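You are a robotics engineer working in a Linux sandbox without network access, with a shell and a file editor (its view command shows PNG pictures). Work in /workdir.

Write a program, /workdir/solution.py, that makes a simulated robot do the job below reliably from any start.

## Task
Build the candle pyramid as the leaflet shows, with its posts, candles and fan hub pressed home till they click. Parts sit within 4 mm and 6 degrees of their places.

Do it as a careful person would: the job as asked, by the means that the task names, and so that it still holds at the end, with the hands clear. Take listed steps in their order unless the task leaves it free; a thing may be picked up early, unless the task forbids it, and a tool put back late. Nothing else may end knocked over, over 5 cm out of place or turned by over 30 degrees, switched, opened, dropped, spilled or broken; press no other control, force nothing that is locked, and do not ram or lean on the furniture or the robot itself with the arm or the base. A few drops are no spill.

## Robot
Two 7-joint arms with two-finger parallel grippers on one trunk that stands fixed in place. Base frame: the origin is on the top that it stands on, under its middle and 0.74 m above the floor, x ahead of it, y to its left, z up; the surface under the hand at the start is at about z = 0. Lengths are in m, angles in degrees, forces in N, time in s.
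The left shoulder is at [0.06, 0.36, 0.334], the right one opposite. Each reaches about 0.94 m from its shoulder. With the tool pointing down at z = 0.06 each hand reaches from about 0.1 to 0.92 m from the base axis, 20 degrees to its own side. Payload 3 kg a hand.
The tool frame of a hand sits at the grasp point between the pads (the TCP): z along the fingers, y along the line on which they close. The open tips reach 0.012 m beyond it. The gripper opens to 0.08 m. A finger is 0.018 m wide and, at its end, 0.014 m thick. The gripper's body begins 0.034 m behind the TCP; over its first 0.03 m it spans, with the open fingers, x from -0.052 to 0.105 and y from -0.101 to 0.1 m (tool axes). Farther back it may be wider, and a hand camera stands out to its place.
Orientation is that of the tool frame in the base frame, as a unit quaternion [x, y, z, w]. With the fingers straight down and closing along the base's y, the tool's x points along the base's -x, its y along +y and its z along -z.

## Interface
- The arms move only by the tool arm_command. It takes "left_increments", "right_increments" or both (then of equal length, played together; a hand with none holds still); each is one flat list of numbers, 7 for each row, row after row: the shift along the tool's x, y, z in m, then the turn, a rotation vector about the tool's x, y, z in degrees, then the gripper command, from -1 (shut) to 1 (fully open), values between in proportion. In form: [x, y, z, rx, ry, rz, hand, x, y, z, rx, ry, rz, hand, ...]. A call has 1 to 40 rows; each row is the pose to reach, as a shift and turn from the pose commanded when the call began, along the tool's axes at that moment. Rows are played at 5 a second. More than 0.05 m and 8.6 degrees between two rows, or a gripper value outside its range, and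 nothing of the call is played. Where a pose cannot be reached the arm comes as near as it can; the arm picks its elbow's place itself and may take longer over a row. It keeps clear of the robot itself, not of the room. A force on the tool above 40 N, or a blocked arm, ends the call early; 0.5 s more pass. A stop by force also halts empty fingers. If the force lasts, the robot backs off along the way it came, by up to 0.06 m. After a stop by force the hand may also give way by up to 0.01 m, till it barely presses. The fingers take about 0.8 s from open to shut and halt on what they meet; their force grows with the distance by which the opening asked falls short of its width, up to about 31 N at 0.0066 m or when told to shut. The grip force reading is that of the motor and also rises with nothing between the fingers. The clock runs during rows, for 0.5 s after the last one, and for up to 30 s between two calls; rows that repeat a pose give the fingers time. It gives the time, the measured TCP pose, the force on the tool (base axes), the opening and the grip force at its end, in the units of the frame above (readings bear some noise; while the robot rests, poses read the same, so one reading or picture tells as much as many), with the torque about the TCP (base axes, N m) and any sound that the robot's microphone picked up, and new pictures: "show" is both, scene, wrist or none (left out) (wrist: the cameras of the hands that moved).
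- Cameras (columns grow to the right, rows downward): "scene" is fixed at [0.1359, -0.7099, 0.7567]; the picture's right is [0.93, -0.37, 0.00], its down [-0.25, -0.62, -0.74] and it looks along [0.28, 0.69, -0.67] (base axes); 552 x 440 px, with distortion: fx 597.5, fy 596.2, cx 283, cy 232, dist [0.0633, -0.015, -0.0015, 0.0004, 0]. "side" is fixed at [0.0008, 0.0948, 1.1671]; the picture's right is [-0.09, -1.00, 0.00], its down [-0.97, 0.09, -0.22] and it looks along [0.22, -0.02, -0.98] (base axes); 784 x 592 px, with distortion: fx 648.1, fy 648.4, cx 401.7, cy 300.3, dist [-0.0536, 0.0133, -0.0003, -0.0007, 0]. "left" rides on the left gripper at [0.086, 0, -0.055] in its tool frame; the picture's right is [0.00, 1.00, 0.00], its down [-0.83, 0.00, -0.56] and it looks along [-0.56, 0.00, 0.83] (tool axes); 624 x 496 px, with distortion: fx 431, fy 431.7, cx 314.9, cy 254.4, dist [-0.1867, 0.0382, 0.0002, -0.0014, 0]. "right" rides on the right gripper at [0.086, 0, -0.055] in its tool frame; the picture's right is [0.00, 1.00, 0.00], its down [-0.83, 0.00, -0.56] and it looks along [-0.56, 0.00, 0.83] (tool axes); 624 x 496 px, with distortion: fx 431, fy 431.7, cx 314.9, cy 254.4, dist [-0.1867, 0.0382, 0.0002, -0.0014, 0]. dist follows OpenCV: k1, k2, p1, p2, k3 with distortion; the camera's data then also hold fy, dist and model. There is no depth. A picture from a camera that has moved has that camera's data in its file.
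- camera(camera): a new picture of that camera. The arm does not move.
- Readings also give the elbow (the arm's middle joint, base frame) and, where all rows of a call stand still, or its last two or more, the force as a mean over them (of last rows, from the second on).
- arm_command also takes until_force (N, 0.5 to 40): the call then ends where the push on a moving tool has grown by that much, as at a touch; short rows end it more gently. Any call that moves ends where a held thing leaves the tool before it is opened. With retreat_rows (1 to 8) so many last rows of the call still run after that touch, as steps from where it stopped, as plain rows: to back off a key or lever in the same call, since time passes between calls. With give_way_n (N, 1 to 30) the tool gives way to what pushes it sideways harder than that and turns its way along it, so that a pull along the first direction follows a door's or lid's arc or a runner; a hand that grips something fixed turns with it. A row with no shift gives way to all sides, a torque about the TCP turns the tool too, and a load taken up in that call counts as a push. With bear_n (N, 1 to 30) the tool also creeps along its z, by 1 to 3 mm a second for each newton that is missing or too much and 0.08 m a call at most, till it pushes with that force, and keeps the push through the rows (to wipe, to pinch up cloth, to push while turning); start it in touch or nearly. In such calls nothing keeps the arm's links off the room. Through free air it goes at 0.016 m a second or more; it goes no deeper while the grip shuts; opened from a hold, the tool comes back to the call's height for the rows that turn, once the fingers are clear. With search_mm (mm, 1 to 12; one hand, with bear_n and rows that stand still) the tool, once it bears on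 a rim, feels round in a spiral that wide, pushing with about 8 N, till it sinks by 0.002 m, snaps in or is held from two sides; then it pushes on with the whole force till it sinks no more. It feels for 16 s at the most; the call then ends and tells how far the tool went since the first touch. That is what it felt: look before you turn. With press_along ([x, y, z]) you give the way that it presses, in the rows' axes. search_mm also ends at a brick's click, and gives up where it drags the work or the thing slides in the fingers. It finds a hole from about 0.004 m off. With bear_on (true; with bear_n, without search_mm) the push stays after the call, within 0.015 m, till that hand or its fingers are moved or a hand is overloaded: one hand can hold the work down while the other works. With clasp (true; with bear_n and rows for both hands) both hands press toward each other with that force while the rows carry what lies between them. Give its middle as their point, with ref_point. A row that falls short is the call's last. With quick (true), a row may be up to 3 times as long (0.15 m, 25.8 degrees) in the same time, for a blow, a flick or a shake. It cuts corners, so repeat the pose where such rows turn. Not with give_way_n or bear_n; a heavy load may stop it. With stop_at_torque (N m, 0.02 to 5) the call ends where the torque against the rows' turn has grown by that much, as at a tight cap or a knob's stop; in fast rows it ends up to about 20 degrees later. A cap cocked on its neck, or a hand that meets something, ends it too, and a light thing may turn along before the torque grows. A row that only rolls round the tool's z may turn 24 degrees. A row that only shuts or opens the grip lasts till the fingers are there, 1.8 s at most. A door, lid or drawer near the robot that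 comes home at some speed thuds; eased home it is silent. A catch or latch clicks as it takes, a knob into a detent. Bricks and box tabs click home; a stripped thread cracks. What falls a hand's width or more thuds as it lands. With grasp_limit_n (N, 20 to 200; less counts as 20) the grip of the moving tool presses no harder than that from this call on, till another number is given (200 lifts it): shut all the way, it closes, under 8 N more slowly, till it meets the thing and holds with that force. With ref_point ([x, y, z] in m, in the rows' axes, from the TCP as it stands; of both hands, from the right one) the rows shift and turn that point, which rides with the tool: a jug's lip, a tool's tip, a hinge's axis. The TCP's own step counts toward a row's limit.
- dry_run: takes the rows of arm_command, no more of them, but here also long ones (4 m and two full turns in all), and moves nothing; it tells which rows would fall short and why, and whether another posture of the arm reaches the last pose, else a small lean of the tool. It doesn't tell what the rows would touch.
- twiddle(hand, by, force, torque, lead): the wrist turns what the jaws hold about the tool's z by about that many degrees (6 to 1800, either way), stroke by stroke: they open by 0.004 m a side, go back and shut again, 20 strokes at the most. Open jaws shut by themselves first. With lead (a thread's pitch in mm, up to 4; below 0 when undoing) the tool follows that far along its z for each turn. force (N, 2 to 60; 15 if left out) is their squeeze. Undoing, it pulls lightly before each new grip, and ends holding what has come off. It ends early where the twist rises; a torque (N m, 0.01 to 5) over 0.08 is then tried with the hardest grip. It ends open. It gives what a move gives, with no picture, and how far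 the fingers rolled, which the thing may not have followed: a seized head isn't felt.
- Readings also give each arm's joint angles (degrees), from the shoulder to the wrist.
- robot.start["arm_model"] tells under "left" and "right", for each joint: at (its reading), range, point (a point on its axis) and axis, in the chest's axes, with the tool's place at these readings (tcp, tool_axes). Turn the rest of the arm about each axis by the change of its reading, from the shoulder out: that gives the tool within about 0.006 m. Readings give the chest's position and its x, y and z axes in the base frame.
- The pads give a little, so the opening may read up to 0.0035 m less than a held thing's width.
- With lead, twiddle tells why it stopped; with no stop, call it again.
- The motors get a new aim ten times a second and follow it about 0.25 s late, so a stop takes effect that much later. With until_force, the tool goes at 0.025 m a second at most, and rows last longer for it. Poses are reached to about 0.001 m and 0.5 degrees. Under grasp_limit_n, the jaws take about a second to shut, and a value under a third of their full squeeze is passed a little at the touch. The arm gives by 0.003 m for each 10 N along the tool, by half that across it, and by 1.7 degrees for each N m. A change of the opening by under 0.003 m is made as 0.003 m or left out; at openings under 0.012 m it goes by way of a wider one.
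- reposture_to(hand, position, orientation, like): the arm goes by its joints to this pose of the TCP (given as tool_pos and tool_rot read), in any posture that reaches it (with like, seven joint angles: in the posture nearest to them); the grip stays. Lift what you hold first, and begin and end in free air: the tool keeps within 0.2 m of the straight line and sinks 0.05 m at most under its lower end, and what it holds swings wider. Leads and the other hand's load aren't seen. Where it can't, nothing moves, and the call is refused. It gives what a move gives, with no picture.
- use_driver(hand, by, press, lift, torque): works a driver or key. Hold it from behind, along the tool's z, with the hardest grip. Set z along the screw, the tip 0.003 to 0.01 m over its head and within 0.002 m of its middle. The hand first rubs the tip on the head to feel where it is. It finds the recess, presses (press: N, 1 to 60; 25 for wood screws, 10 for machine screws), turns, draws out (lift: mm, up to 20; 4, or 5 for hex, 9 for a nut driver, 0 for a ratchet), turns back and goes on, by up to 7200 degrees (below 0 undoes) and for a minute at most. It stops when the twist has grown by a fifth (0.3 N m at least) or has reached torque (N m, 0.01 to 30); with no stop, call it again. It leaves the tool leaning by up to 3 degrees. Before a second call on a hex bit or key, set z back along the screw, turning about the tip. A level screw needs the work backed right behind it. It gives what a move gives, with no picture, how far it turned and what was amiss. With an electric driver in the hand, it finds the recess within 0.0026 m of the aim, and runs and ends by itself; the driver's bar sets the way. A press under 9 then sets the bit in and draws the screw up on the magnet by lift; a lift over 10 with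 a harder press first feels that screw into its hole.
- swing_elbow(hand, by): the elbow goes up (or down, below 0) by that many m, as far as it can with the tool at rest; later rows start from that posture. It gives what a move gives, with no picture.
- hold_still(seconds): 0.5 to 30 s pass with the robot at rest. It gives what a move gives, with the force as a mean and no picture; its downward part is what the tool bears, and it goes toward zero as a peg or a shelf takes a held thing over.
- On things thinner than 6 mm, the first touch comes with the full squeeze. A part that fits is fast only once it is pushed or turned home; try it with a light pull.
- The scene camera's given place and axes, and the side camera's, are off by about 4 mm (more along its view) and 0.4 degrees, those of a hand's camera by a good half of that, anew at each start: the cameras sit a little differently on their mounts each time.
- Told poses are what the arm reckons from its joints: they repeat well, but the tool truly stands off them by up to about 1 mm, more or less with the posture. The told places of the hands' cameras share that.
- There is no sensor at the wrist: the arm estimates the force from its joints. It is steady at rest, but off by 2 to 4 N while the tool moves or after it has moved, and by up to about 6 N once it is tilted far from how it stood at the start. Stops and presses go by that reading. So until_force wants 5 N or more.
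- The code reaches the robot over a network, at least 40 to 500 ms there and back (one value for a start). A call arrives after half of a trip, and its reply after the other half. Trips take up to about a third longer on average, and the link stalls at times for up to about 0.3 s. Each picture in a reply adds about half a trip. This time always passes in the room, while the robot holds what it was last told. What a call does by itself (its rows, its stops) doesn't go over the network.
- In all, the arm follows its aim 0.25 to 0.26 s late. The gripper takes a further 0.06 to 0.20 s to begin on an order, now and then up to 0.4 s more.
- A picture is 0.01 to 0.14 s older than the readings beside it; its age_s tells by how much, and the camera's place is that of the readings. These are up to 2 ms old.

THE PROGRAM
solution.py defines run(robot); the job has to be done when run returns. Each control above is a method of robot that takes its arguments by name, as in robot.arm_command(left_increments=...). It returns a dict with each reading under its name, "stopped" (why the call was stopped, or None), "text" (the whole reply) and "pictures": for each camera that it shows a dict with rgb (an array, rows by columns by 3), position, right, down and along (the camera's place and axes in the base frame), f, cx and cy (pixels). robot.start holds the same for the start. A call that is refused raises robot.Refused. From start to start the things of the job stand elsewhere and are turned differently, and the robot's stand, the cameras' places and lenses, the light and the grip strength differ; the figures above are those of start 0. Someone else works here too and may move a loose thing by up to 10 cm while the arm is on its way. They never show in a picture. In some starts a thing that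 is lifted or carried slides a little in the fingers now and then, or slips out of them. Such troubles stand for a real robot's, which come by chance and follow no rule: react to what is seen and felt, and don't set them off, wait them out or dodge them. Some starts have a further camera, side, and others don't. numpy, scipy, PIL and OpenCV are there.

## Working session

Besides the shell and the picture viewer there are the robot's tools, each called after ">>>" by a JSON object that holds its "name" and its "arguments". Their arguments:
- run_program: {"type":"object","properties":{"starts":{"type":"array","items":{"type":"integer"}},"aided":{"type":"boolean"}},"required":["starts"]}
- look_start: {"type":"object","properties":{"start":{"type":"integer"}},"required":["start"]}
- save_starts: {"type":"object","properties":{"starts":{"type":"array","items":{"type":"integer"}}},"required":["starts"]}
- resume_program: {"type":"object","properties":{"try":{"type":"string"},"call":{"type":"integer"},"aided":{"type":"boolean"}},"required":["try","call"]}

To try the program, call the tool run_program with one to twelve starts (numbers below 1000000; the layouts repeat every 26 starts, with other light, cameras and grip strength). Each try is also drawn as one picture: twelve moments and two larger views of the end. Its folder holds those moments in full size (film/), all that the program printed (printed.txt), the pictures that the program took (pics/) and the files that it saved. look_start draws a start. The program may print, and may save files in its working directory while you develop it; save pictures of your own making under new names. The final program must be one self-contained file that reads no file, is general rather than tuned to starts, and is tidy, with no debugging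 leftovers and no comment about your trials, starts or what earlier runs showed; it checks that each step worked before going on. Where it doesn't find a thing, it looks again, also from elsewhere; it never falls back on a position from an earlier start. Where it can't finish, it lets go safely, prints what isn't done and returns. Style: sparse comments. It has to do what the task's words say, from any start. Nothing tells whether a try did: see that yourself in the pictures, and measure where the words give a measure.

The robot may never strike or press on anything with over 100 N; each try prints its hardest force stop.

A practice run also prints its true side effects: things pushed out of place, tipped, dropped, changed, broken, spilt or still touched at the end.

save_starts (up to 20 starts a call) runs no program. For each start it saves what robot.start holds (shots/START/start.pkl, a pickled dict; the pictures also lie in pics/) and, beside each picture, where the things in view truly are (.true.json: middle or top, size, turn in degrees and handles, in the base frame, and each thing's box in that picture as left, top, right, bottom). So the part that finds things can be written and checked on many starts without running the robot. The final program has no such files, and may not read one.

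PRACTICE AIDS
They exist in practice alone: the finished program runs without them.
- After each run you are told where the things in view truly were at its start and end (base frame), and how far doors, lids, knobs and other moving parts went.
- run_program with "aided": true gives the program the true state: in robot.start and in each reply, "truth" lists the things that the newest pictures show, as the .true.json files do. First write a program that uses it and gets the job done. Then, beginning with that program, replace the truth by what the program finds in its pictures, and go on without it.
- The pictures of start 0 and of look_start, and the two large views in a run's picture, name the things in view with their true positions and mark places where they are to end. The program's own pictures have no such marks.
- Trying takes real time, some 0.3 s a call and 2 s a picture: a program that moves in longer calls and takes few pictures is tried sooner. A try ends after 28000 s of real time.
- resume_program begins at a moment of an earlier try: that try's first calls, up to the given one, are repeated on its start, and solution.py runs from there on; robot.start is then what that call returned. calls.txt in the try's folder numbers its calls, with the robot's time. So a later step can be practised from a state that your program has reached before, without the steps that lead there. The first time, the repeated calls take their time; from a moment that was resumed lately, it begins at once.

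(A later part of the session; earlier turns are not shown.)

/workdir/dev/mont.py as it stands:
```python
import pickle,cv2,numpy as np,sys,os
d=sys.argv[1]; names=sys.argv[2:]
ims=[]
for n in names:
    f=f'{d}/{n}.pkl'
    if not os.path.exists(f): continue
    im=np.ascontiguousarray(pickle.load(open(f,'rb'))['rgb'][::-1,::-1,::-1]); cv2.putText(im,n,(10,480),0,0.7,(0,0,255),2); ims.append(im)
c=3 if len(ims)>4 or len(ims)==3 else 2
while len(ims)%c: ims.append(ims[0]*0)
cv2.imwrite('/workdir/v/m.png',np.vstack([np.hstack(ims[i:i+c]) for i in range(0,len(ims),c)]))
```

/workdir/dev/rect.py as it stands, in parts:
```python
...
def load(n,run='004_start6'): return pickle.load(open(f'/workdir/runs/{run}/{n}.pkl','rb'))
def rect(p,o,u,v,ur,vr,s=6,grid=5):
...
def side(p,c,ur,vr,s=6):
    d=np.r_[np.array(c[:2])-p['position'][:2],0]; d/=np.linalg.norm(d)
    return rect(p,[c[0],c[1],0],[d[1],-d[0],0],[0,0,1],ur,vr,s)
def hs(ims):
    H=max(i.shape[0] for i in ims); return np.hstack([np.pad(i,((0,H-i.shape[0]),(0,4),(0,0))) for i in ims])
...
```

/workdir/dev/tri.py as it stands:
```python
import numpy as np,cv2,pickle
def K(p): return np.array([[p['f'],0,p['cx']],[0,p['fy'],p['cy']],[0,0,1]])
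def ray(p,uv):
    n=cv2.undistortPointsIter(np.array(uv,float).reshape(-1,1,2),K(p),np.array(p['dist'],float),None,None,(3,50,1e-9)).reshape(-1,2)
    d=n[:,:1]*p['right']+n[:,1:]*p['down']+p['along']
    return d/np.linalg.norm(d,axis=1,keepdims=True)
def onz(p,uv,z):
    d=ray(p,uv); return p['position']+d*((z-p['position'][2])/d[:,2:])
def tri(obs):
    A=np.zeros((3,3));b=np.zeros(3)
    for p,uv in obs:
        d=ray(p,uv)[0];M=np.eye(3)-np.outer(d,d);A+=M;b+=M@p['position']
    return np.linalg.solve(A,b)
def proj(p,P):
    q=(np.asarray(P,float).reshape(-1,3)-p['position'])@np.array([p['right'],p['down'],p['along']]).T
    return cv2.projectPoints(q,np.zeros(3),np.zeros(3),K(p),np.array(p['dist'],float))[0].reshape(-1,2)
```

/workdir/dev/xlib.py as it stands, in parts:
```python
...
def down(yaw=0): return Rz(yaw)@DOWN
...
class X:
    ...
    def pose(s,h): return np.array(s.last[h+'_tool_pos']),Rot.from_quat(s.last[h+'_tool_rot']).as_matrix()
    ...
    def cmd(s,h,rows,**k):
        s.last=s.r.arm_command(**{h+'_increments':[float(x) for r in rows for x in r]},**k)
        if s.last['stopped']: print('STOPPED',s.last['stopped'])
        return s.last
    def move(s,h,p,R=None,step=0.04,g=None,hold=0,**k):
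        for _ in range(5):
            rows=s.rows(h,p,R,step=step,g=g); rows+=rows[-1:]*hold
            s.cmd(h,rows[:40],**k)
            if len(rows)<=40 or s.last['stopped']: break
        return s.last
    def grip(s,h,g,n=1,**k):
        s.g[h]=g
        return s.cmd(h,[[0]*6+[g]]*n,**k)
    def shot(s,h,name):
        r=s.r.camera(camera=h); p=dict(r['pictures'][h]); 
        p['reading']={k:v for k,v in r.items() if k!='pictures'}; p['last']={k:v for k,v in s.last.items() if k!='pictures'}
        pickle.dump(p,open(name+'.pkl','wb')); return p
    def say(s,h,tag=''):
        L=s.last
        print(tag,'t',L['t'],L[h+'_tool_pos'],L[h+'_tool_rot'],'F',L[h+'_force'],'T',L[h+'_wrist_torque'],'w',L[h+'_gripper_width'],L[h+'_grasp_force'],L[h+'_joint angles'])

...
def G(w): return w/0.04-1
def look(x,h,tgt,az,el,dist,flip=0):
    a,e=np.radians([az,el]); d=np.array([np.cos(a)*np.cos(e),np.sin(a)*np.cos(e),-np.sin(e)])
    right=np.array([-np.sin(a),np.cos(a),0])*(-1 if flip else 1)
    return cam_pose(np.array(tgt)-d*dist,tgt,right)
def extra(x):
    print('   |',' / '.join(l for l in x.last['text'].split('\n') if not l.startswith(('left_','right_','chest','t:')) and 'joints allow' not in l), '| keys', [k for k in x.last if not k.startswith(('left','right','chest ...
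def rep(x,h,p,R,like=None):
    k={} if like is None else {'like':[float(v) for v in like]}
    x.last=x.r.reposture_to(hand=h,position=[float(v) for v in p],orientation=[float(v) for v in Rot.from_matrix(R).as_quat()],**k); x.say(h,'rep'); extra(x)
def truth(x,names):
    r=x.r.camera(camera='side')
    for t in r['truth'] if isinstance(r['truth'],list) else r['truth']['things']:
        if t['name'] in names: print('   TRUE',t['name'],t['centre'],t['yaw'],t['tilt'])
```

```bash
cd /workdir
tail -2 runs/006_start8/calls.txt; cat > dev/e5.py <<'E'
def Ry(d): return Rot.from_euler('y',d,degrees=True).as_matrix()
def Rx(d): return Rot.from_euler('x',d,degrees=True).as_matrix()
def run(robot):
    x=X(robot); L='left'; Rr='right'; x.g[Rr]=-1
    x.last=robot.hold_still(seconds=0.5)
    B=np.array([0.365,0.036,0.022]); yb=-6
    x.move(Rr,(*B[:2],0.33)); 
    x.move(L,*look(x,L,(B[0],B[1],0.29),-85,-10,0.26)); x.say(L); x.shot(L,'h_side')
    x.move(Rr,(*B[:2],0.245)); x.shot(Rr,'h_over')
    x.move(Rr,(*B[:2],0.2),step=0.001,until_force=6); x.say(Rr,'in'); extra(x)
    for k in range(8):
        x.cmd(Rr,[[0,0,0.001,0,0,0,-1]]*3); x.say(Rr,'press'); extra(x)
        if 'heard' in x.last: break
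    x.move(L,*look(x,L,(B[0],B[1],0.2),-85,0,0.26)); x.shot(L,'h_in')
    x.cmd(Rr,[[0,0,-0.001*k,0,0,0,-1]]*2)
    x.grip(Rr,G(0.035)); x.say(Rr,'open'); x.move(Rr,(*B[:2],0.29)); x.shot(Rr,'h_free');  truth(x,['fan hub','tree turntable'])
    T=np.array([0.42,0.036,0.33])
    x.move(Rr,T,down(0)); x.move(L,*look(x,L,T,-90,0,0.3)); x.shot(L,'fing_y'); x.move(L,*look(x,L,T+[0,0,0.08],-90,0,0.42)); x.shot(L,'hand_y')
    x.move(Rr,T,down(90)); x.shot(L,'hand_x');x.move(L,*look(x,L,T,-90,0,0.19)); x.shot(L,'fing_x')
    x.move(L,(0.45,0.4,0.35),down(0))
    r=robot.dry_run(right_increments=[0,0,0.1,0,0,0,1, 0.9,0,0,0,0,0,1]); print(r)
    # vane from the rack
    c=np.array([0.385,-0.213-0.0415,0.0])
    x.move(Rr,c+[0,0,0.33],down(90),g=G(0.03)); x.move(Rr,c+[0,0,0.09]); x.shot(Rr,'v_pre');x.move(Rr,c+[0,0,0.041],step=0.01); x.say(Rr,'at'); x.grip(Rr,-1); x.say(Rr,'shut'); x.shot(Rr,'v_shut')
    x.move(Rr,c+[0,0,0.33]); x.move(Rr,T,down(0)); x.shot(Rr,'v_held')
    x.move(L,*look(x,L,T-[0,0,0.02],-90,0,0.25)); x.shot(L,'v_y'); x.move(Rr,T,down(90)); x.shot(L,'v_x')
E
cat dev/xlib.py dev/e5.py > solution.py
```

```text
162 279.1 s arm_command
163 281.0 s arm_command
```

>>> {"name": "resume_program", "arguments": {"try": "006_start8", "call": 163, "aided": true}}

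```text
start 8: the program ran to its end; ended at 346 s after 46 calls; force stops 0; side effects: cp vane holder was pushed out of place; cp vane1 is still touched; picture: runs/007_start8/film.png
truly, at the start (base frame, m): pyramid base middle [0.364, 0.036, 0.011], turned -6.0 degrees; tree turntable middle [0.454, 0.251, 0.104], turned -66.0 degrees; three-armed bridge middle [0.353, 0.464, 0.011], turned -28.0 degrees; fan vane middle [0.315, -0.213, 0.03], turned 90.0 degrees; fan vane middle [0.385, -0.213, 0.03], turned 90.0 degrees; fan vane middle [0.158, -0.126, 0.008], turned 87.0 degrees; fan vane middle [0.31, -0.364, 0.008], turned -146.0 degrees; fan vane middle [0.477, -0.19, 0.008], turned -165.0 degrees; fan vane middle [0.41, -0.404, 0.008], turned 90.0 degrees; turned post middle [0.37, 0.295, 0.085], turned -86.0 degrees; turned post middle [0.374, 0.245, 0.085], turned -86.0 degrees; turned post middle [0.378, 0.195, 0.085], turned -86.0 degrees; candle middle [0.321, 0.291, 0.049], turned -86.0 degrees; candle middle [0.324, 0.241, 0.049], turned -86.0 degrees; candle middle [0.328, 0.191, 0.049], turned -86.0 degrees; fan hub middle [0.239, -0.167, 0.027], turned -84.0 degrees
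truly, at the end (base frame, m): pyramid base middle [0.365, 0.036, 0.011], turned -6.0 degrees; tree turntable middle [0.365, 0.036, 0.104], turned -65.0 degrees; three-armed bridge middle [0.367, 0.05, 0.158], turned -6.0 degrees; fan vane middle [0.35, 0.078, 0.316], turned 90.0 degrees; fan vane middle [0.421, 0.078, 0.319], turned 90.0 degrees; fan vane middle [0.158, -0.126, 0.008], turned 87.0 degrees; fan vane middle [0.31, -0.364, 0.008], turned -146.0 degrees; fan vane middle [0.477, -0.19, 0.008], turned -165.0 degrees; fan vane middle [0.41, -0.404, 0.008], turned 90.0 degrees; turned post middle [0.413, 0.0, 0.085], turned 115.0 degrees; turned post middle [0.31, 0.012, 0.085], turned 35.0 degrees; turned post middle [0.371, 0.095, 0.085], turned -86.0 degrees; candle middle [0.321, 0.291, 0.049], turned -86.0 degrees; candle middle [0.324, 0.241, 0.049], turned -86.0 degrees; candle middle [0.328, 0.191, 0.049], turned -86.0 degrees; fan hub middle [0.365, 0.035, 0.218], turned -85.0 degrees
.0, 0.022]}, {'name': 'tree turntable', 'centre': [0.365, 0.036, 0.104], 'size': [0.088, 0.088, 0.2], 'yaw': -65.0, 'tilt': 0, 'foot_top_z': [0.004, 0.204]}, {'name': 'three-armed bridge', 'centre': [0.367, 0.05, 0.158], 'size': [0.129, 0.113, 0.022], 'yaw': -6.0, 'tilt': 0, 'foot_top_z': [0.147, 0.169]}, {'name': 'fan vane', 'centre': [0.315, -0.213, 0.03], 'size': [0.097, 0.042, 0.033], 'yaw': 90.0, 'tilt': 2, 'foot_top_z': [0.012, 0.049]}, {'name': 'fan vane', 'centre': [0.385, -0.213, 0.03], 'size': [0.097, 0.042, 0.033], 'yaw': 90.0, 'tilt': 2, 'foot_top_z': [0.012, 0.049]}, {'name': 'fan vane', 'centre': [0.158, -0.126, 0.008], 'size': [0.097, 0.042, 0.033], 'yaw': 87.0, 'tilt': 32, 'foot_top_z': [-0.026, 0.041]}, {'name': 'fan vane', 'centre': [0.31, -0.364, 0.008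], 'size': [0.097, 0.042, 0.033], 'yaw': -146.0, 'tilt': 32, 'foot_top_z': [-0.026, 0.041]}, {'name': 'fan vane', 'centre': [0.477, -0.19, 0.008], 'size': [0.097, 0.042, 0.033], 'yaw': -165.0, 'tilt': 32, 'foot_top_z': [-0.026, 0.041]}, {'name': 'fan vane', 'centre': [0.41, -0.404, 0.008], 'size': [0.097, 0.042, 0.033], 'yaw': 90.0, 'tilt': 32, 'foot_top_z': [-0.026, 0.041]}, {'name': 'turned post', 'centre': [0.413, 0.0, 0.085], 'size': [0.015, 0.015, 0.149], 'yaw': 115.0, 'tilt': 0, 'foot_top_z': [0.01, 0.159]}, {'name': 'turned post', 'centre': [0.31, 0.012, 0.085], 'size': [0.015, 0.015, 0.149], 'yaw': 35.0, 'tilt': 0, 'foot_top_z': [0.01, 0.159]}, {'name': 'turned post', 'centre': [0.371, 0.095, 0.085], 'size': [0.015, 0.015, 0.149], 'yaw': -86.0, 'tilt': 0, 'foot_top_z': [0.01, 0.159]}, {'name': 'candle', 'centre': [0.321, 0.291, 0.049], 'size': [0.014, 0.014, 0.078], 'yaw': -86.0, 'tilt': 0, 'foot_top_z': [0.01, 0.088]}, {'name': 'candle', 'centre': [0.324, 0.241, 0.049], 'size': [0.014, 0.014, 0.078], 'yaw': -86.0, 'tilt': 0, 'foot_top_z': [0.01, 0.088]}, {'name': 'candle', 'centre': [0.328, 0.191, 0.049], 'size': [0.014, 0.014, 0.078], 'yaw': -86.0, 'tilt': 0, 'foot_top_z': [0.01, 0.088]}, {'name': 'fan hub', 'centre': [0.365, 0.035, 0.218], 'size': [0.062, 0.072, 0.054], 'yaw': -85.0, 'tilt': 0, 'foot_top_z': [0.191, 0.246]}], 'pictures': {}}
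at t 330.6 [0.3851, -0.2551, 0.0409] [-0.707, 0.707, -0.001, 0.001] F [-0.1, 0.2, -0.7] T [0.03, 0.05, 0.0] w 0.0304 0.1 [-102.0, -21.1, 135.4, 158.1, 66.3, 15.9, -120.1]
shut t 331.9 [0.3851, -0.2549, 0.041] [-0.707, 0.707, -0.001, 0.001] F [0.1, 0.3, -0.8] T [0.04, 0.04, 0.01] w 0.0112 35.9 [-102.0, -21.1, 135.4, 158.1, 66.3, 15.9, -120.1]
```

```bash
cd /workdir; grep -v "^   |  | keys \[\]" runs/007_start8/printed.txt | grep -v "^STOPPED" | sed -E 's/ T \[[^]]*\]//; s/; the commanded pose now lies on the row.s line, as far along as the tool got//' | cut -c1-600 | awk '{ if ($1=="press"||$1=="back"||$1=="pull"||$1=="open") print $1,$3,$4,$5,$6,$11,$12,$13,$14,$16; else print}' | head -16; python3 dev/mont.py runs/007_start8 h_side h_over h_free hand_y hand_x v_shut v_held v_y v_x
```

```text
 t 286.3 [0.3507, 0.2056, 0.3007] [0.567, 0.619, -0.365, 0.403] F [-1.0, -2.4, 0.1] w 0.0801 0.1 [-12.0, -39.1, 9.8, 170.5, 77.1, 77.5, -130.5]
in t 294.2 [0.3656, 0.036, 0.2222] [-0.382, 0.924, 0.001, 0.001] F [0.3, 0.7, -0.1] w 0.0129 36.0 [-42.3, -56.8, 86.2, 130.4, 61.7, 71.7, -34.1]
   | stopped in row 26 (right hand): the force on the tool changed by as much as was asked | keys ['stopped in row 26 (right hand)']
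press 295.4 [0.3658, 0.036, 0.2221] F [0.3, 0.7, 1.9] 0.0129
press 296.7 [0.3656, 0.0359, 0.2221] F [-0.1, 0.5, 4.4] 0.0129
press 298.0 [0.3656, 0.036, 0.222] F [0.0, 1.0, 6.7] 0.0129
press 299.3 [0.3654, 0.0359, 0.222] F [0.0, 1.0, 9.2] 0.0129
press 300.5 [0.3661, 0.0363, 0.222] F [-0.1, -0.2, 11.3] 0.0129
press 301.8 [0.3662, 0.0364, 0.222] F [0.1, -0.2, 13.7] 0.0129
press 303.1 [0.3662, 0.0365, 0.2219] F [0.1, -0.2, 13.5] 0.0129
press 304.4 [0.3664, 0.0367, 0.2218] F [-0.5, -0.1, 16.2] 0.0133
open 307.9 [0.3657, 0.0356, 0.2217] F [0.0, -0.5, 1.6] 0.0353
   TRUE tree turntable [0.365, 0.035, 0.104] -65.0 0
   TRUE fan hub [0.365, 0.035, 0.218] -85.0 0
{'stopped': None, 'text': 'every row is in reach', 'every row is in reach': '', 'truth': [{'name': 'pyramid base', 'centre': [0.365, 0.036, 0.011], 'size': [0.204, 0.204, 0.022], 'yaw': -6.0, 'tilt': 0, 'foot_top_z': [0.0, 0.022]}, {'name': 'tree turntable', 'centre': [0.365, 0.036, 0.104], 'size': [0.088, 0.088, 0.2], 'yaw': -65.0, 'tilt': 0, 'foot_top_z': [0.004, 0.204]}, {'name': 'three-armed bridge', 'centre': [0.367, 0.05, 0.158], 'size': [0.129, 0.113, 0.022], 'yaw': -6.0, 'tilt': 0, 'foot_top_z': [0.147, 0.169]}, {'name': 'fan vane', 'centre': [0.315, -0.213, 0.03], 'size': [0.097, 0.04
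at t 330.6 [0.3851, -0.2551, 0.0409] [-0.707, 0.707, -0.001, 0.001] F [-0.1, 0.2, -0.7] w 0.0304 0.1 [-102.0, -21.1, 135.4, 158.1, 66.3, 15.9, -120.1]
```

View /workdir/v/m.png

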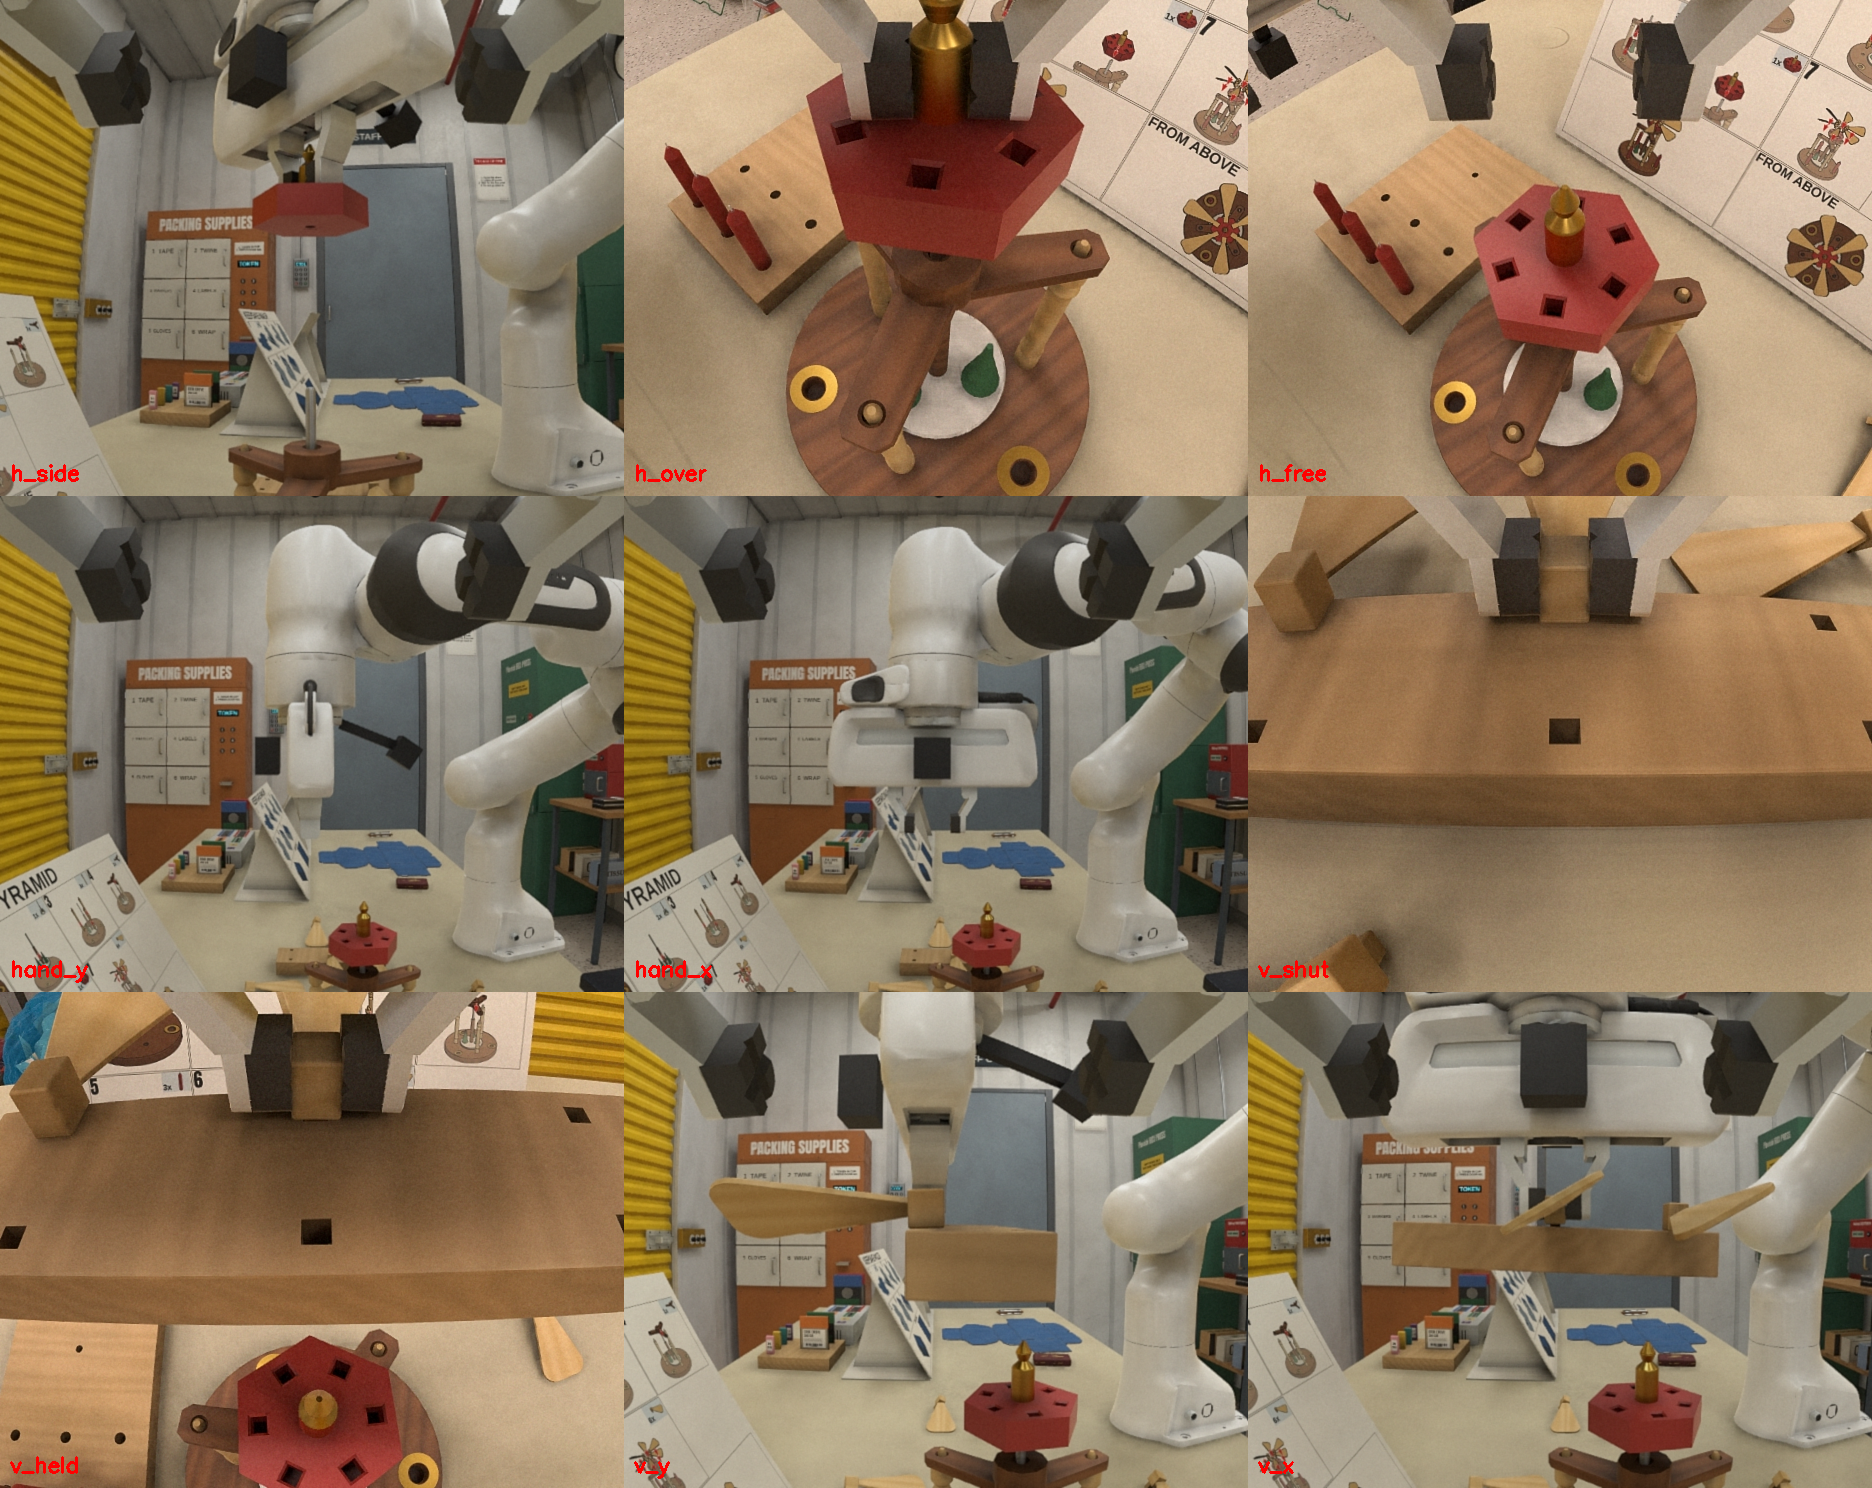

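```bash
cd /workdir
mkdir -p src && cat > src/a_geom.py <<'E'
"""Builds the candle pyramid: turntable, posts, bridge, candles, hub and vanes, in the leaflet's order."""
import itertools
from dataclasses import dataclass, field
from functools import cached_property, lru_cache

import cv2
import numpy as np
from scipy import ndimage
from scipy.spatial import ConvexHull, cKDTree
from scipy.spatial.transform import Rotation

MM = 1e-3
HANDS = ("left", "right")
UP = np.array([0.0, 0.0, 1.0])


# ---------------------------------------------------------------- rigid motions

def shift(x=0.0, y=0.0, z=0.0):
    pose = np.eye(4)
    pose[:3, 3] = x, y, z
    return pose


def rigid(rotation, position=(0, 0, 0)):
    pose = shift(*position)
    pose[:3, :3] = rotation
    return pose


def turn(axis, degrees):
    return rigid(Rotation.from_euler(axis, degrees, degrees=True).as_matrix())


def from_twist(twist):
    return rigid(Rotation.from_rotvec(twist[3:]).as_matrix(), twist[:3])


def to_twist(pose):
    return np.r_[pose[:3, 3], Rotation.from_matrix(pose[:3, :3]).as_rotvec()]


def inv(pose):
    return np.linalg.inv(pose)


def apply(pose, points):
    return np.asarray(points) @ pose[:3, :3].T + pose[:3, 3]


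def norm(vectors):
    return np.linalg.norm(vectors, axis=-1)


def unit(vectors):
    vectors = np.asarray(vectors, float)
    return vectors / np.maximum(norm(vectors), 1e-12)[..., None]


def apart(a, b):
    """Distance in metres and angle in degrees between two poses."""
    twist = to_twist(inv(a) @ b)
    return norm(twist[:3]), np.degrees(norm(twist[3:]))


def tilt_of(pose):
    return np.degrees(np.arccos(np.clip(pose[2, 2], -1, 1)))


def bearing(vector):
    return np.degrees(np.arctan2(vector[1], vector[0]))


def righted(pose, pivot=(0, 0, 0)):
    """The pose after the least turn about one of its own points that sets its z upright."""
    axis = unit(np.cross(pose[:3, 2], UP)) * np.radians(tilt_of(pose))
    rotation = Rotation.from_rotvec(axis).as_matrix() @ pose[:3, :3]
    return rigid(rotation, apply(pose, pivot) - rotation @ np.asarray(pivot, float))


# ---------------------------------------------------------------- shapes

def circle(radius, sides, x=0.0, y=0.0, phase=0.0):
    angles = np.radians(phase) + np.arange(sides) * 2 * np.pi / sides
    return np.c_[x + radius * np.cos(angles), y + radius * np.sin(angles)]


def level(outline, z):
    return np.c_[outline, np.full(len(outline), float(z))]


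def oblong(x0, x1, y0, y1):
    return np.array([(x0, y0), (x1, y0), (x1, y1), (x0, y1)], float)


class Shape:
    """A body drawn in millimetres: edges for fitting, convex solids for hiding, a skin for clearance."""

    def __init__(self, spacing=1.5, grain=3.0):
        self.spacing, self.grain = spacing * MM, grain * MM
        self.edge_rows, self.edge_paints, self.hulls, self.skin_rows = [], [], [], []

    def edge(self, a, b, normal_a, normal_b, paint):
        count = max(1, round(norm(b - a) / self.spacing))
        for k in range(count):
            point = a + (b - a) * (k + 0.5) / count
            self.edge_rows.append(np.r_[point, (b - a) / count, normal_a, normal_b])
            self.edge_paints.append(PAINTS.index(paint))

    def cover(self, a, b, c, d):
        along, across = (np.linspace(0, 1, 2 + int(max(norm(p - q), norm(r - s)) / self.grain * 1.5))
                         for p, q, r, s in ((a, b, c, d), (a, d, b, c)))
        s, t = (grid.reshape(-1, 1) for grid in np.meshgrid(along, across))
        self.skin_rows.append((a + s * (b - a)) * (1 - t) + (d + s * (c - d)) * t)

    def loft(self, rings, paint):
        rings = np.array(rings) * MM
        closed = np.concatenate([rings[:1] * 0 + rings[0].mean(0), rings, rings[:1] * 0 + rings[-1].mean(0)])
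        after = np.roll(closed, -1, axis=1)
        normals = unit(np.cross(after[1:] - closed[:-1], closed[1:] - after[:-1]))
        for i, j in np.ndindex(normals.shape[:2]):
            self.cover(closed[i, j], after[i, j], after[i + 1, j], closed[i + 1, j])
            if i > 0:
                self.edge(closed[i, j], after[i, j], normals[i - 1, j], normals[i, j], paint)
            if 0 < i < len(normals) - 1 and normals[i, j - 1] @ normals[i, j] < 0.9999:
                self.edge(closed[i, j], closed[i + 1, j], normals[i, j - 1], normals[i, j], paint)
        for low, high in zip(rings, rings[1:]):
            if norm(low.mean(0) - high.mean(0)) > 1e-6:
                self.hulls.append((np.r_[low, high], paint))
        return self

    def lathe(self, profile, paint, sides=20, x=0.0, y=0.0):
        return self.loft([level(circle(r, sides, x, y), z) for r, z in profile], paint)

    def prism(self, outline, z0, z1, paint, pose=np.eye(4)):
        return self.loft([apply(pose, level(outline, z)) for z in (z0, z1)], paint)

    def mark(self, outline, z, paint):
        """A patch of another colour on an upward face, such as the mouth of a hole."""
        ring = level(outline, z) * MM
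        for a, b in zip(ring, np.roll(ring, -1, axis=0)):
            self.edge(a, b, UP, unit(np.cross(b - a, UP)) * 1e-3 - UP, paint)
        return self

    @cached_property
    def edges(self):
        rows = np.array(self.edge_rows)
        return rows[:, 0:3], rows[:, 3:6], rows[:, 6:9], rows[:, 9:12], np.array(self.edge_paints)

    @cached_property
    def planes(self):
        solids = [np.unique(ConvexHull(points).equations.round(6), axis=0) for points, _ in self.hulls]
        return np.vstack(solids), np.cumsum([0] + [len(solid) for solid in solids[:-1]])

    @cached_property
    def corners(self):
        return np.vstack([points for points, _ in self.hulls])

    @cached_property
    def skin(self):
        points = np.vstack([self.corners, *self.skin_rows])
        return points[np.unique(np.floor(points / self.grain), axis=0, return_index=True)[1]]

    def hides(self, eye, points, swell):
        """Which lines of sight from the eye to the points pass through the body, grown by swell."""
        planes, starts = self.planes
        height = planes[:, :3] @ eye + planes[:, 3] - swell
        slope = (points - eye) @ planes[:, :3].T + 1e-12
        crossing = -height / slope
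        enter = np.maximum.reduceat(np.where(slope < 0, crossing, 0), starts, axis=1)
        leave = np.minimum.reduceat(np.where(slope > 0, crossing, 1), starts, axis=1)
        return (np.maximum(enter, 0) < np.minimum(leave, 1)).any(1)
E
cd dev && python3 - <<'E'
from rect import *
r='007_start8'
T=np.array([0.42,0.036,0.33])
def sv(n,ur,vr,s,o=T): return rect(load(n,r),o,[-1,0,0],[0,0,1],ur,vr,s,grid=10 if s<5 else 5)
a=hs([sv('hand_y',(-70,130),(-20,280),2.6),sv('hand_x',(-120,120),(-20,280),2.6),sv('fing_y',(-60,60),(-20,110),6)])
b=hs([sv('fing_x',(-50,50),(-20,45),9),side(load('p_side','005_start8'),(.3703,.0953),(-15,15),(240,305),9),side(load('tt_side2','005_start8'),(.364,.036),(-20,55),(180,245),9)])
W=max(a.shape[1],b.shape[1])
cv2.imwrite('../v/m.png',np.vstack([np.pad(i,((0,4),(0,W-i.shape[1]),(0,0))) for i in (a,b)]))
E
```

```text
(no output)
```

View /workdir/v/m.png

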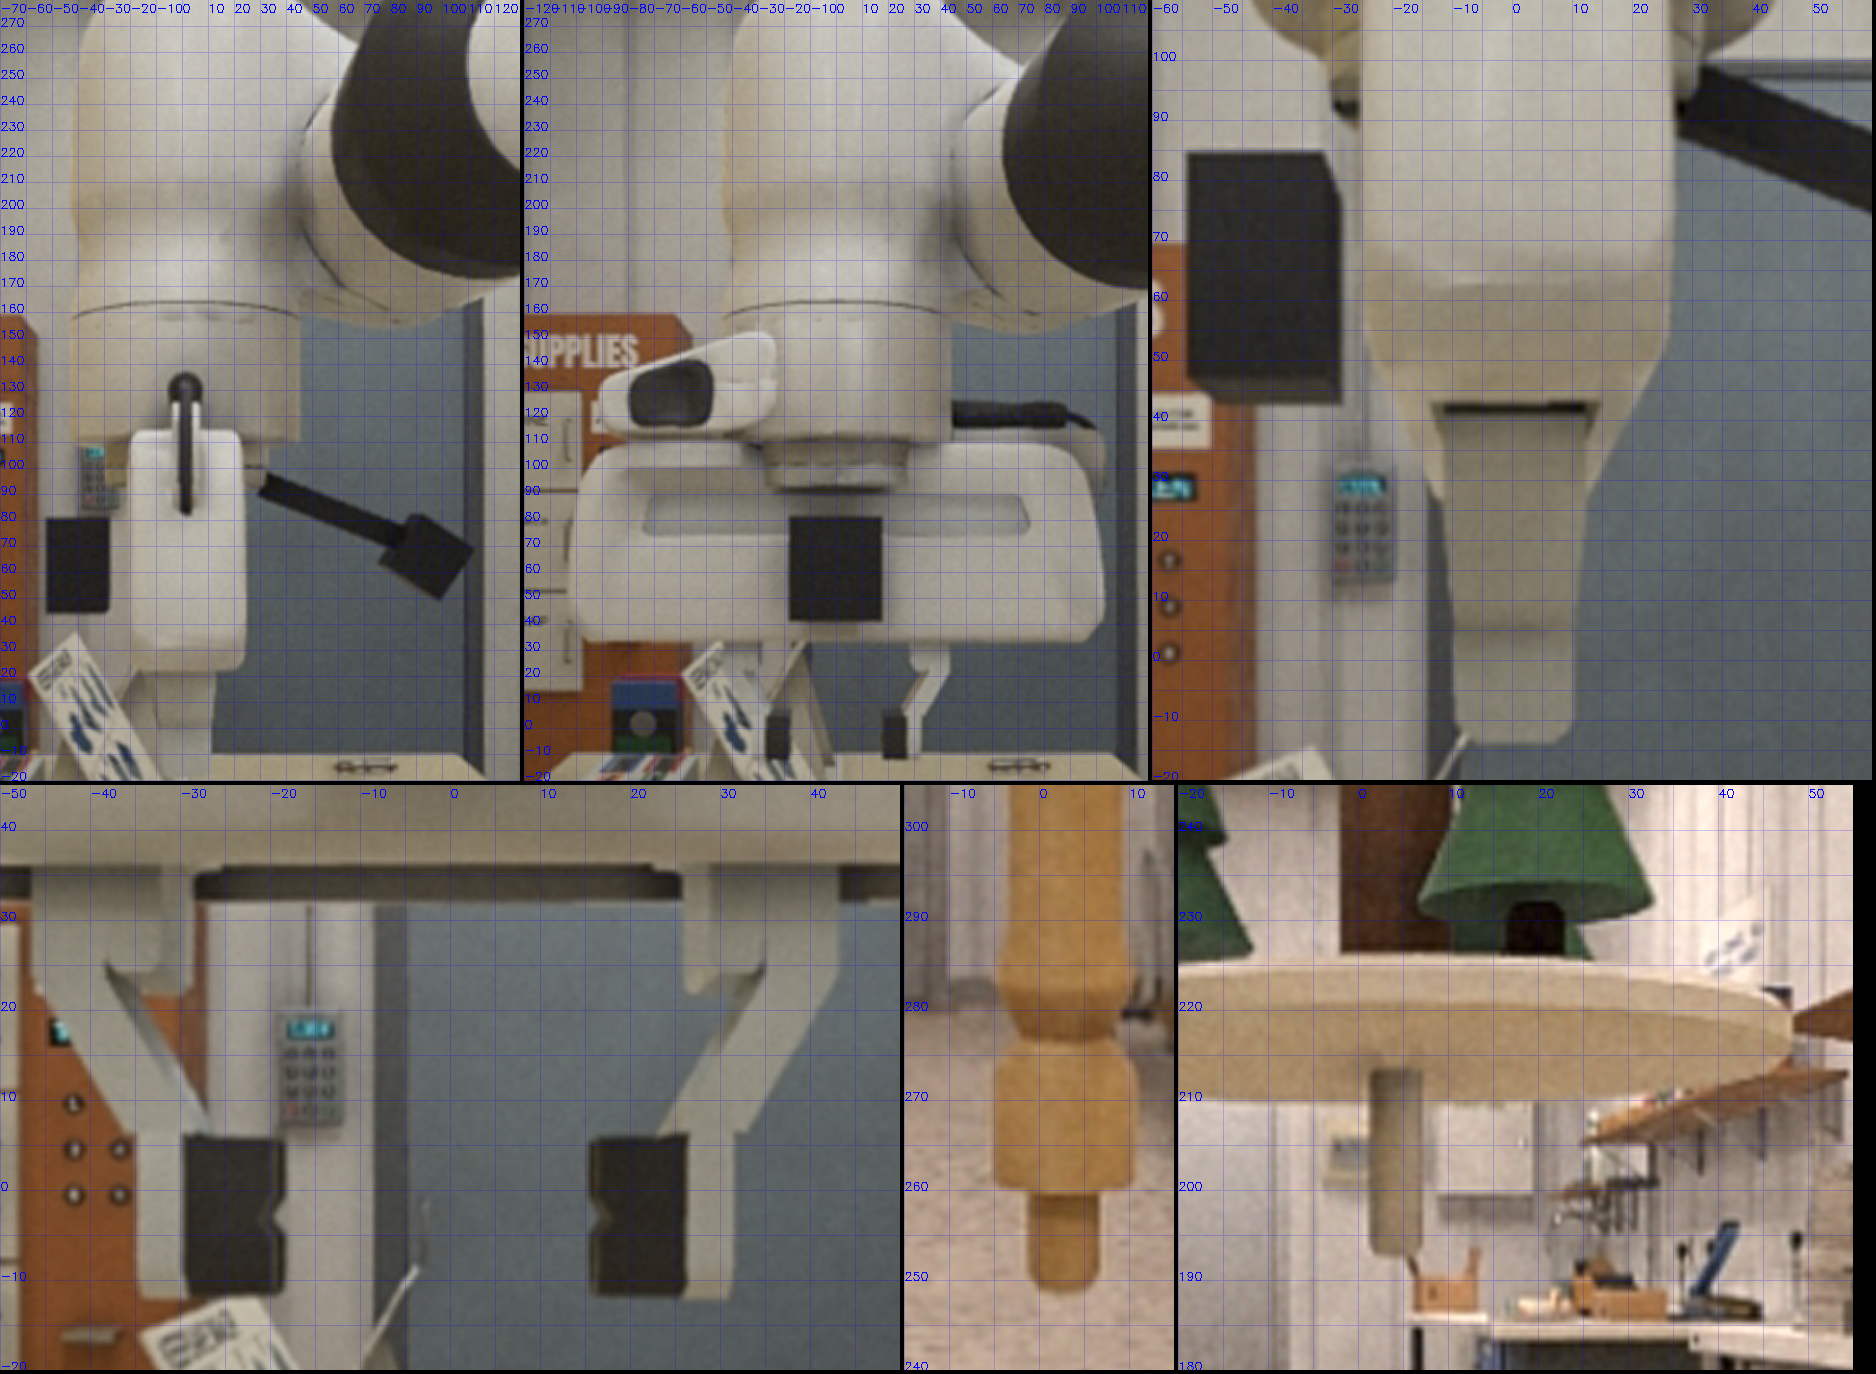

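```bash
cd /workdir && cat > dev/e6.py <<'E'
def run(robot):
    x=X(robot); h='right'
    x.move('left',(0.4,0.45,0.35))
    for yaw in (20,):
        P=np.array([0.4,-0.05,0.3]); R=down(yaw)
        rep(x,h,P,R,like=robot.start[h+'_joint angles'])
        def show(tag):
            p,Q=x.pose(h); print(tag,'t',x.last['t'],'err mm',((p-P)*1000).round(1),'deg',Rot.from_matrix(Q@R.T).as_rotvec(degrees=True).round(2),x.last[h+'_force'])
        show('rep')
        def step(d,n,tag,**k):
            nonlocal P
            d=np.array(d)/1000; P=P+d; l=R.T@d
            x.cmd(h,[list(l*i/n)+[0,0,0,1] for i in range(1,n+1)],**k); show(tag)
        step([0,0,-60],3,'down60')
        step([0,0,0],5,'hold')
        for k in range(5): step([0,0,-4],2,'down4')
        for k in range(4): step([0,0,-10],8,'down10',until_force=6)
        for k in range(6): step([0.3,0,0],1,'x.3')
        for k in range(6): step([-0.3,0,0],1,'x-.3')
        for k in range(6): step([0,0.3,0],1,'y.3')
        for k in range(6): step([0,0,-1],1,'down1')
    for w in (0.03,0.02,0.016,0.014,0.012,0.01,0.005,0.008,0.0):
        x.grip(h,G(w)); print(w,x.last['t'],x.last[h+'_gripper_width'])
    rep(x,h,(0.4,-0.2,0.45),down(0)); x.grip(h,1)
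    rep(x,h,*look(x,h,(0.0,0,0.1),120,45,0.55),like=[20,0,0,110,0,90,-100]); x.shot(h,'pole0')
    rep(x,h,*look(x,h,(0.0,0,0.2),100,30,0.55),like=[-40,0,0,110,0,90,-100]); x.shot(h,'pole1')
E
cat dev/xlib.py dev/e6.py > solution.py
```

```text
(no output)
```

>>> {"name": "run_program", "arguments": {"starts": [8]}}

```text
start 8: the program ran to its end; ended at 64 s after 52 calls; force stops 0; side effects: none; picture: runs/008_start8/film.png
truly, at the start (base frame, m): pyramid base middle [0.364, 0.036, 0.011], turned -6.0 degrees; tree turntable middle [0.454, 0.251, 0.104], turned -66.0 degrees; three-armed bridge middle [0.353, 0.464, 0.011], turned -28.0 degrees; fan vane middle [0.315, -0.213, 0.03], turned 90.0 degrees; fan vane middle [0.385, -0.213, 0.03], turned 90.0 degrees; fan vane middle [0.158, -0.126, 0.008], turned 87.0 degrees; fan vane middle [0.31, -0.364, 0.008], turned -146.0 degrees; fan vane middle [0.477, -0.19, 0.008], turned -165.0 degrees; fan vane middle [0.41, -0.404, 0.008], turned 90.0 degrees; turned post middle [0.37, 0.295, 0.085], turned -86.0 degrees; turned post middle [0.374, 0.245, 0.085], turned -86.0 degrees; turned post middle [0.378, 0.195, 0.085], turned -86.0 degrees; candle middle [0.321, 0.291, 0.049], turned -86.0 degrees; candle middle [0.324, 0.241, 0.049], turned -86.0 degrees; candle middle [0.328, 0.191, 0.049], turned -86.0 degrees; fan hub middle [0.239, -0.167, 0.027], turned -84.0 degrees
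truly, at the end (base frame, m): pyramid base middle [0.364, 0.036, 0.011], turned -6.0 degrees; tree turntable middle [0.454, 0.251, 0.104], turned -66.0 degrees; three-armed bridge middle [0.353, 0.464, 0.011], turned -28.0 degrees; fan vane middle [0.315, -0.213, 0.03], turned 90.0 degrees; fan vane middle [0.385, -0.213, 0.03], turned 90.0 degrees; fan vane middle [0.158, -0.126, 0.008], turned 87.0 degrees; fan vane middle [0.31, -0.364, 0.008], turned -146.0 degrees; fan vane middle [0.477, -0.19, 0.008], turned -165.0 degrees; fan vane middle [0.41, -0.404, 0.008], turned 90.0 degrees; turned post middle [0.37, 0.295, 0.085], turned -86.0 degrees; turned post middle [0.374, 0.245, 0.085], turned -86.0 degrees; turned post middle [0.378, 0.195, 0.085], turned -86.0 degrees; candle middle [0.321, 0.291, 0.049], turned -86.0 degrees; candle middle [0.324, 0.241, 0.049], turned -86.0 degrees; candle middle [0.328, 0.191, 0.049], turned -86.0 degrees; fan hub middle [0.239, -0.167, 0.027], turned -84.0 degrees
]
x.3 t 21.8 err mm [-0.2  0.2  0.2] deg [0.   0.   0.04] [-0.8, -0.3, 0.5]
x.3 t 22.7 err mm [-0.5  0.2  0.2] deg [0.   0.   0.04] [-0.8, -0.2, 0.6]
x.3 t 23.6 err mm [-0.   0.6  0. ] deg [0.   0.   0.04] [-0.5, 0.3, 0.4]
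x.3 t 24.5 err mm [-0.4  0.6  0.1] deg [0.   0.   0.04] [-0.6, 0.3, 0.4]
x.3 t 25.4 err mm [-0.1 -0.4 -0.1] deg [ 0.    0.   -0.08] [-0.8, -0.1, -0.9]
x.3 t 26.2 err mm [-0.4 -0.3 -0.1] deg [0.   0.   0.04] [-0.7, -0.1, -0.9]
x-.3 t 27.1 err mm [-0.1 -0.3 -0.1] deg [0.   0.   0.04] [-0.8, -0.2, -0.9]
x-.3 t 28.0 err mm [ 0.2 -0.3 -0.1] deg [0.   0.   0.04] [-0.7, -0.1, -0.8]
x-.3 t 28.9 err mm [ 0.5 -0.3 -0.1] deg [0.   0.   0.04] [-0.8, -0.1, -0.9]
x-.3 t 29.7 err mm [-0.3  0.  -0.1] deg [0.   0.   0.04] [0.7, -0.5, -0.3]
x-.3 t 30.6 err mm [ 0.3 -0.1 -0.2] deg [0.   0.   0.04] [0.2, -0.2, -0.6]
x-.3 t 31.5 err mm [ 0.6 -0.1 -0.2] deg [0.   0.   0.04] [0.2, -0.1, -0.6]
y.3 t 32.4 err mm [ 0.2  0.7 -0.1] deg [0.   0.   0.04] [-0.2, -0.3, -0.5]
y.3 t 33.2 err mm [ 0.2  0.3 -0.2] deg [0.   0.   0.04] [-0.2, -0.3, -0.6]
y.3 t 34.1 err mm [ 0.2  0.  -0.1] deg [0.   0.   0.04] [-0.1, -0.3, -0.5]
y.3 t 35.0 err mm [ 0.2 -0.3 -0.1] deg [0.   0.   0.04] [-0.2, -0.3, -0.4]
y.3 t 35.9 err mm [-0.3  0.2 -0.1] deg [0.   0.   0.04] [-0.5, 0.6, -0.8]
y.3 t 36.8 err mm [-0.3 -0.2 -0.1] deg [0.   0.   0.04] [-0.6, 0.6, -0.8]
down1 t 37.6 err mm [-0.3 -0.1 -0.5] deg [0.   0.   0.04] [-0.6, -0.1, -1.0]
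down1 t 38.6 err mm [-0.2 -0.2 -0.4] deg [0.   0.   0.04] [-0.8, 0.3, -0.2]
down1 t 39.5 err mm [ 0.1 -0.3 -0.4] deg [0.   0.   0.04] [-0.5, 0.1, -0.2]
down1 t 40.4 err mm [-0.1 -0.  -0.4] deg [0.   0.   0.04] [-0.4, 0.1, 0.1]
down1 t 41.3 err mm [0.  0.1 0.1] deg [0.   0.   0.04] [-1.1, -0.1, 1.3]
down1 t 42.1 err mm [ 0.  -0.   0.2] deg [0.   0.   0.04] [0.4, -0.2, 0.8]
0.03 43.6 0.0301
0.02 44.7 0.0203
0.016 45.8 0.0161
0.014 47.2 0.0133
0.012 48.0 0.0133
0.01 49.5 0.0101
0.005 50.6 0.0046
0.008 52.0 0.0088
0.0 53.0 0.0
rep t 55.0 [0.3998, -0.2003, 0.4501] [0.001, 1.0, 0.0, 0.001] F [-0.2, 0.7, -1.2] T [-0.07, 0.02, -0.18] w 0.0 27.9 [20.8, -33.5, 3.4, 133.5, 1.9, 79.9, 23.4]
   |  | keys []
rep t 60.0 [0.1472, -0.2549, 0.4506] [0.861, -0.5, -0.079, -0.047] F [0.2, 0.8, 0.0] T [-0.05, 0.09, -0.02] w 0.0798 0.1 [34.1, -82.1, -0.7, 154.8, 10.2, 106.2, -82.8]
   |  | keys []
rep t 64.1 [0.0658, -0.3694, 0.4632] [0.748, -0.626, -0.169, -0.145] F [0.7, -0.9, -0.6] T [0.15, 0.1, 0.0] w 0.0798 0.0 [-69.5, -81.9, -3.2, 148.7, 2.6, 138.4, -167.8]
   |  | keys []
```

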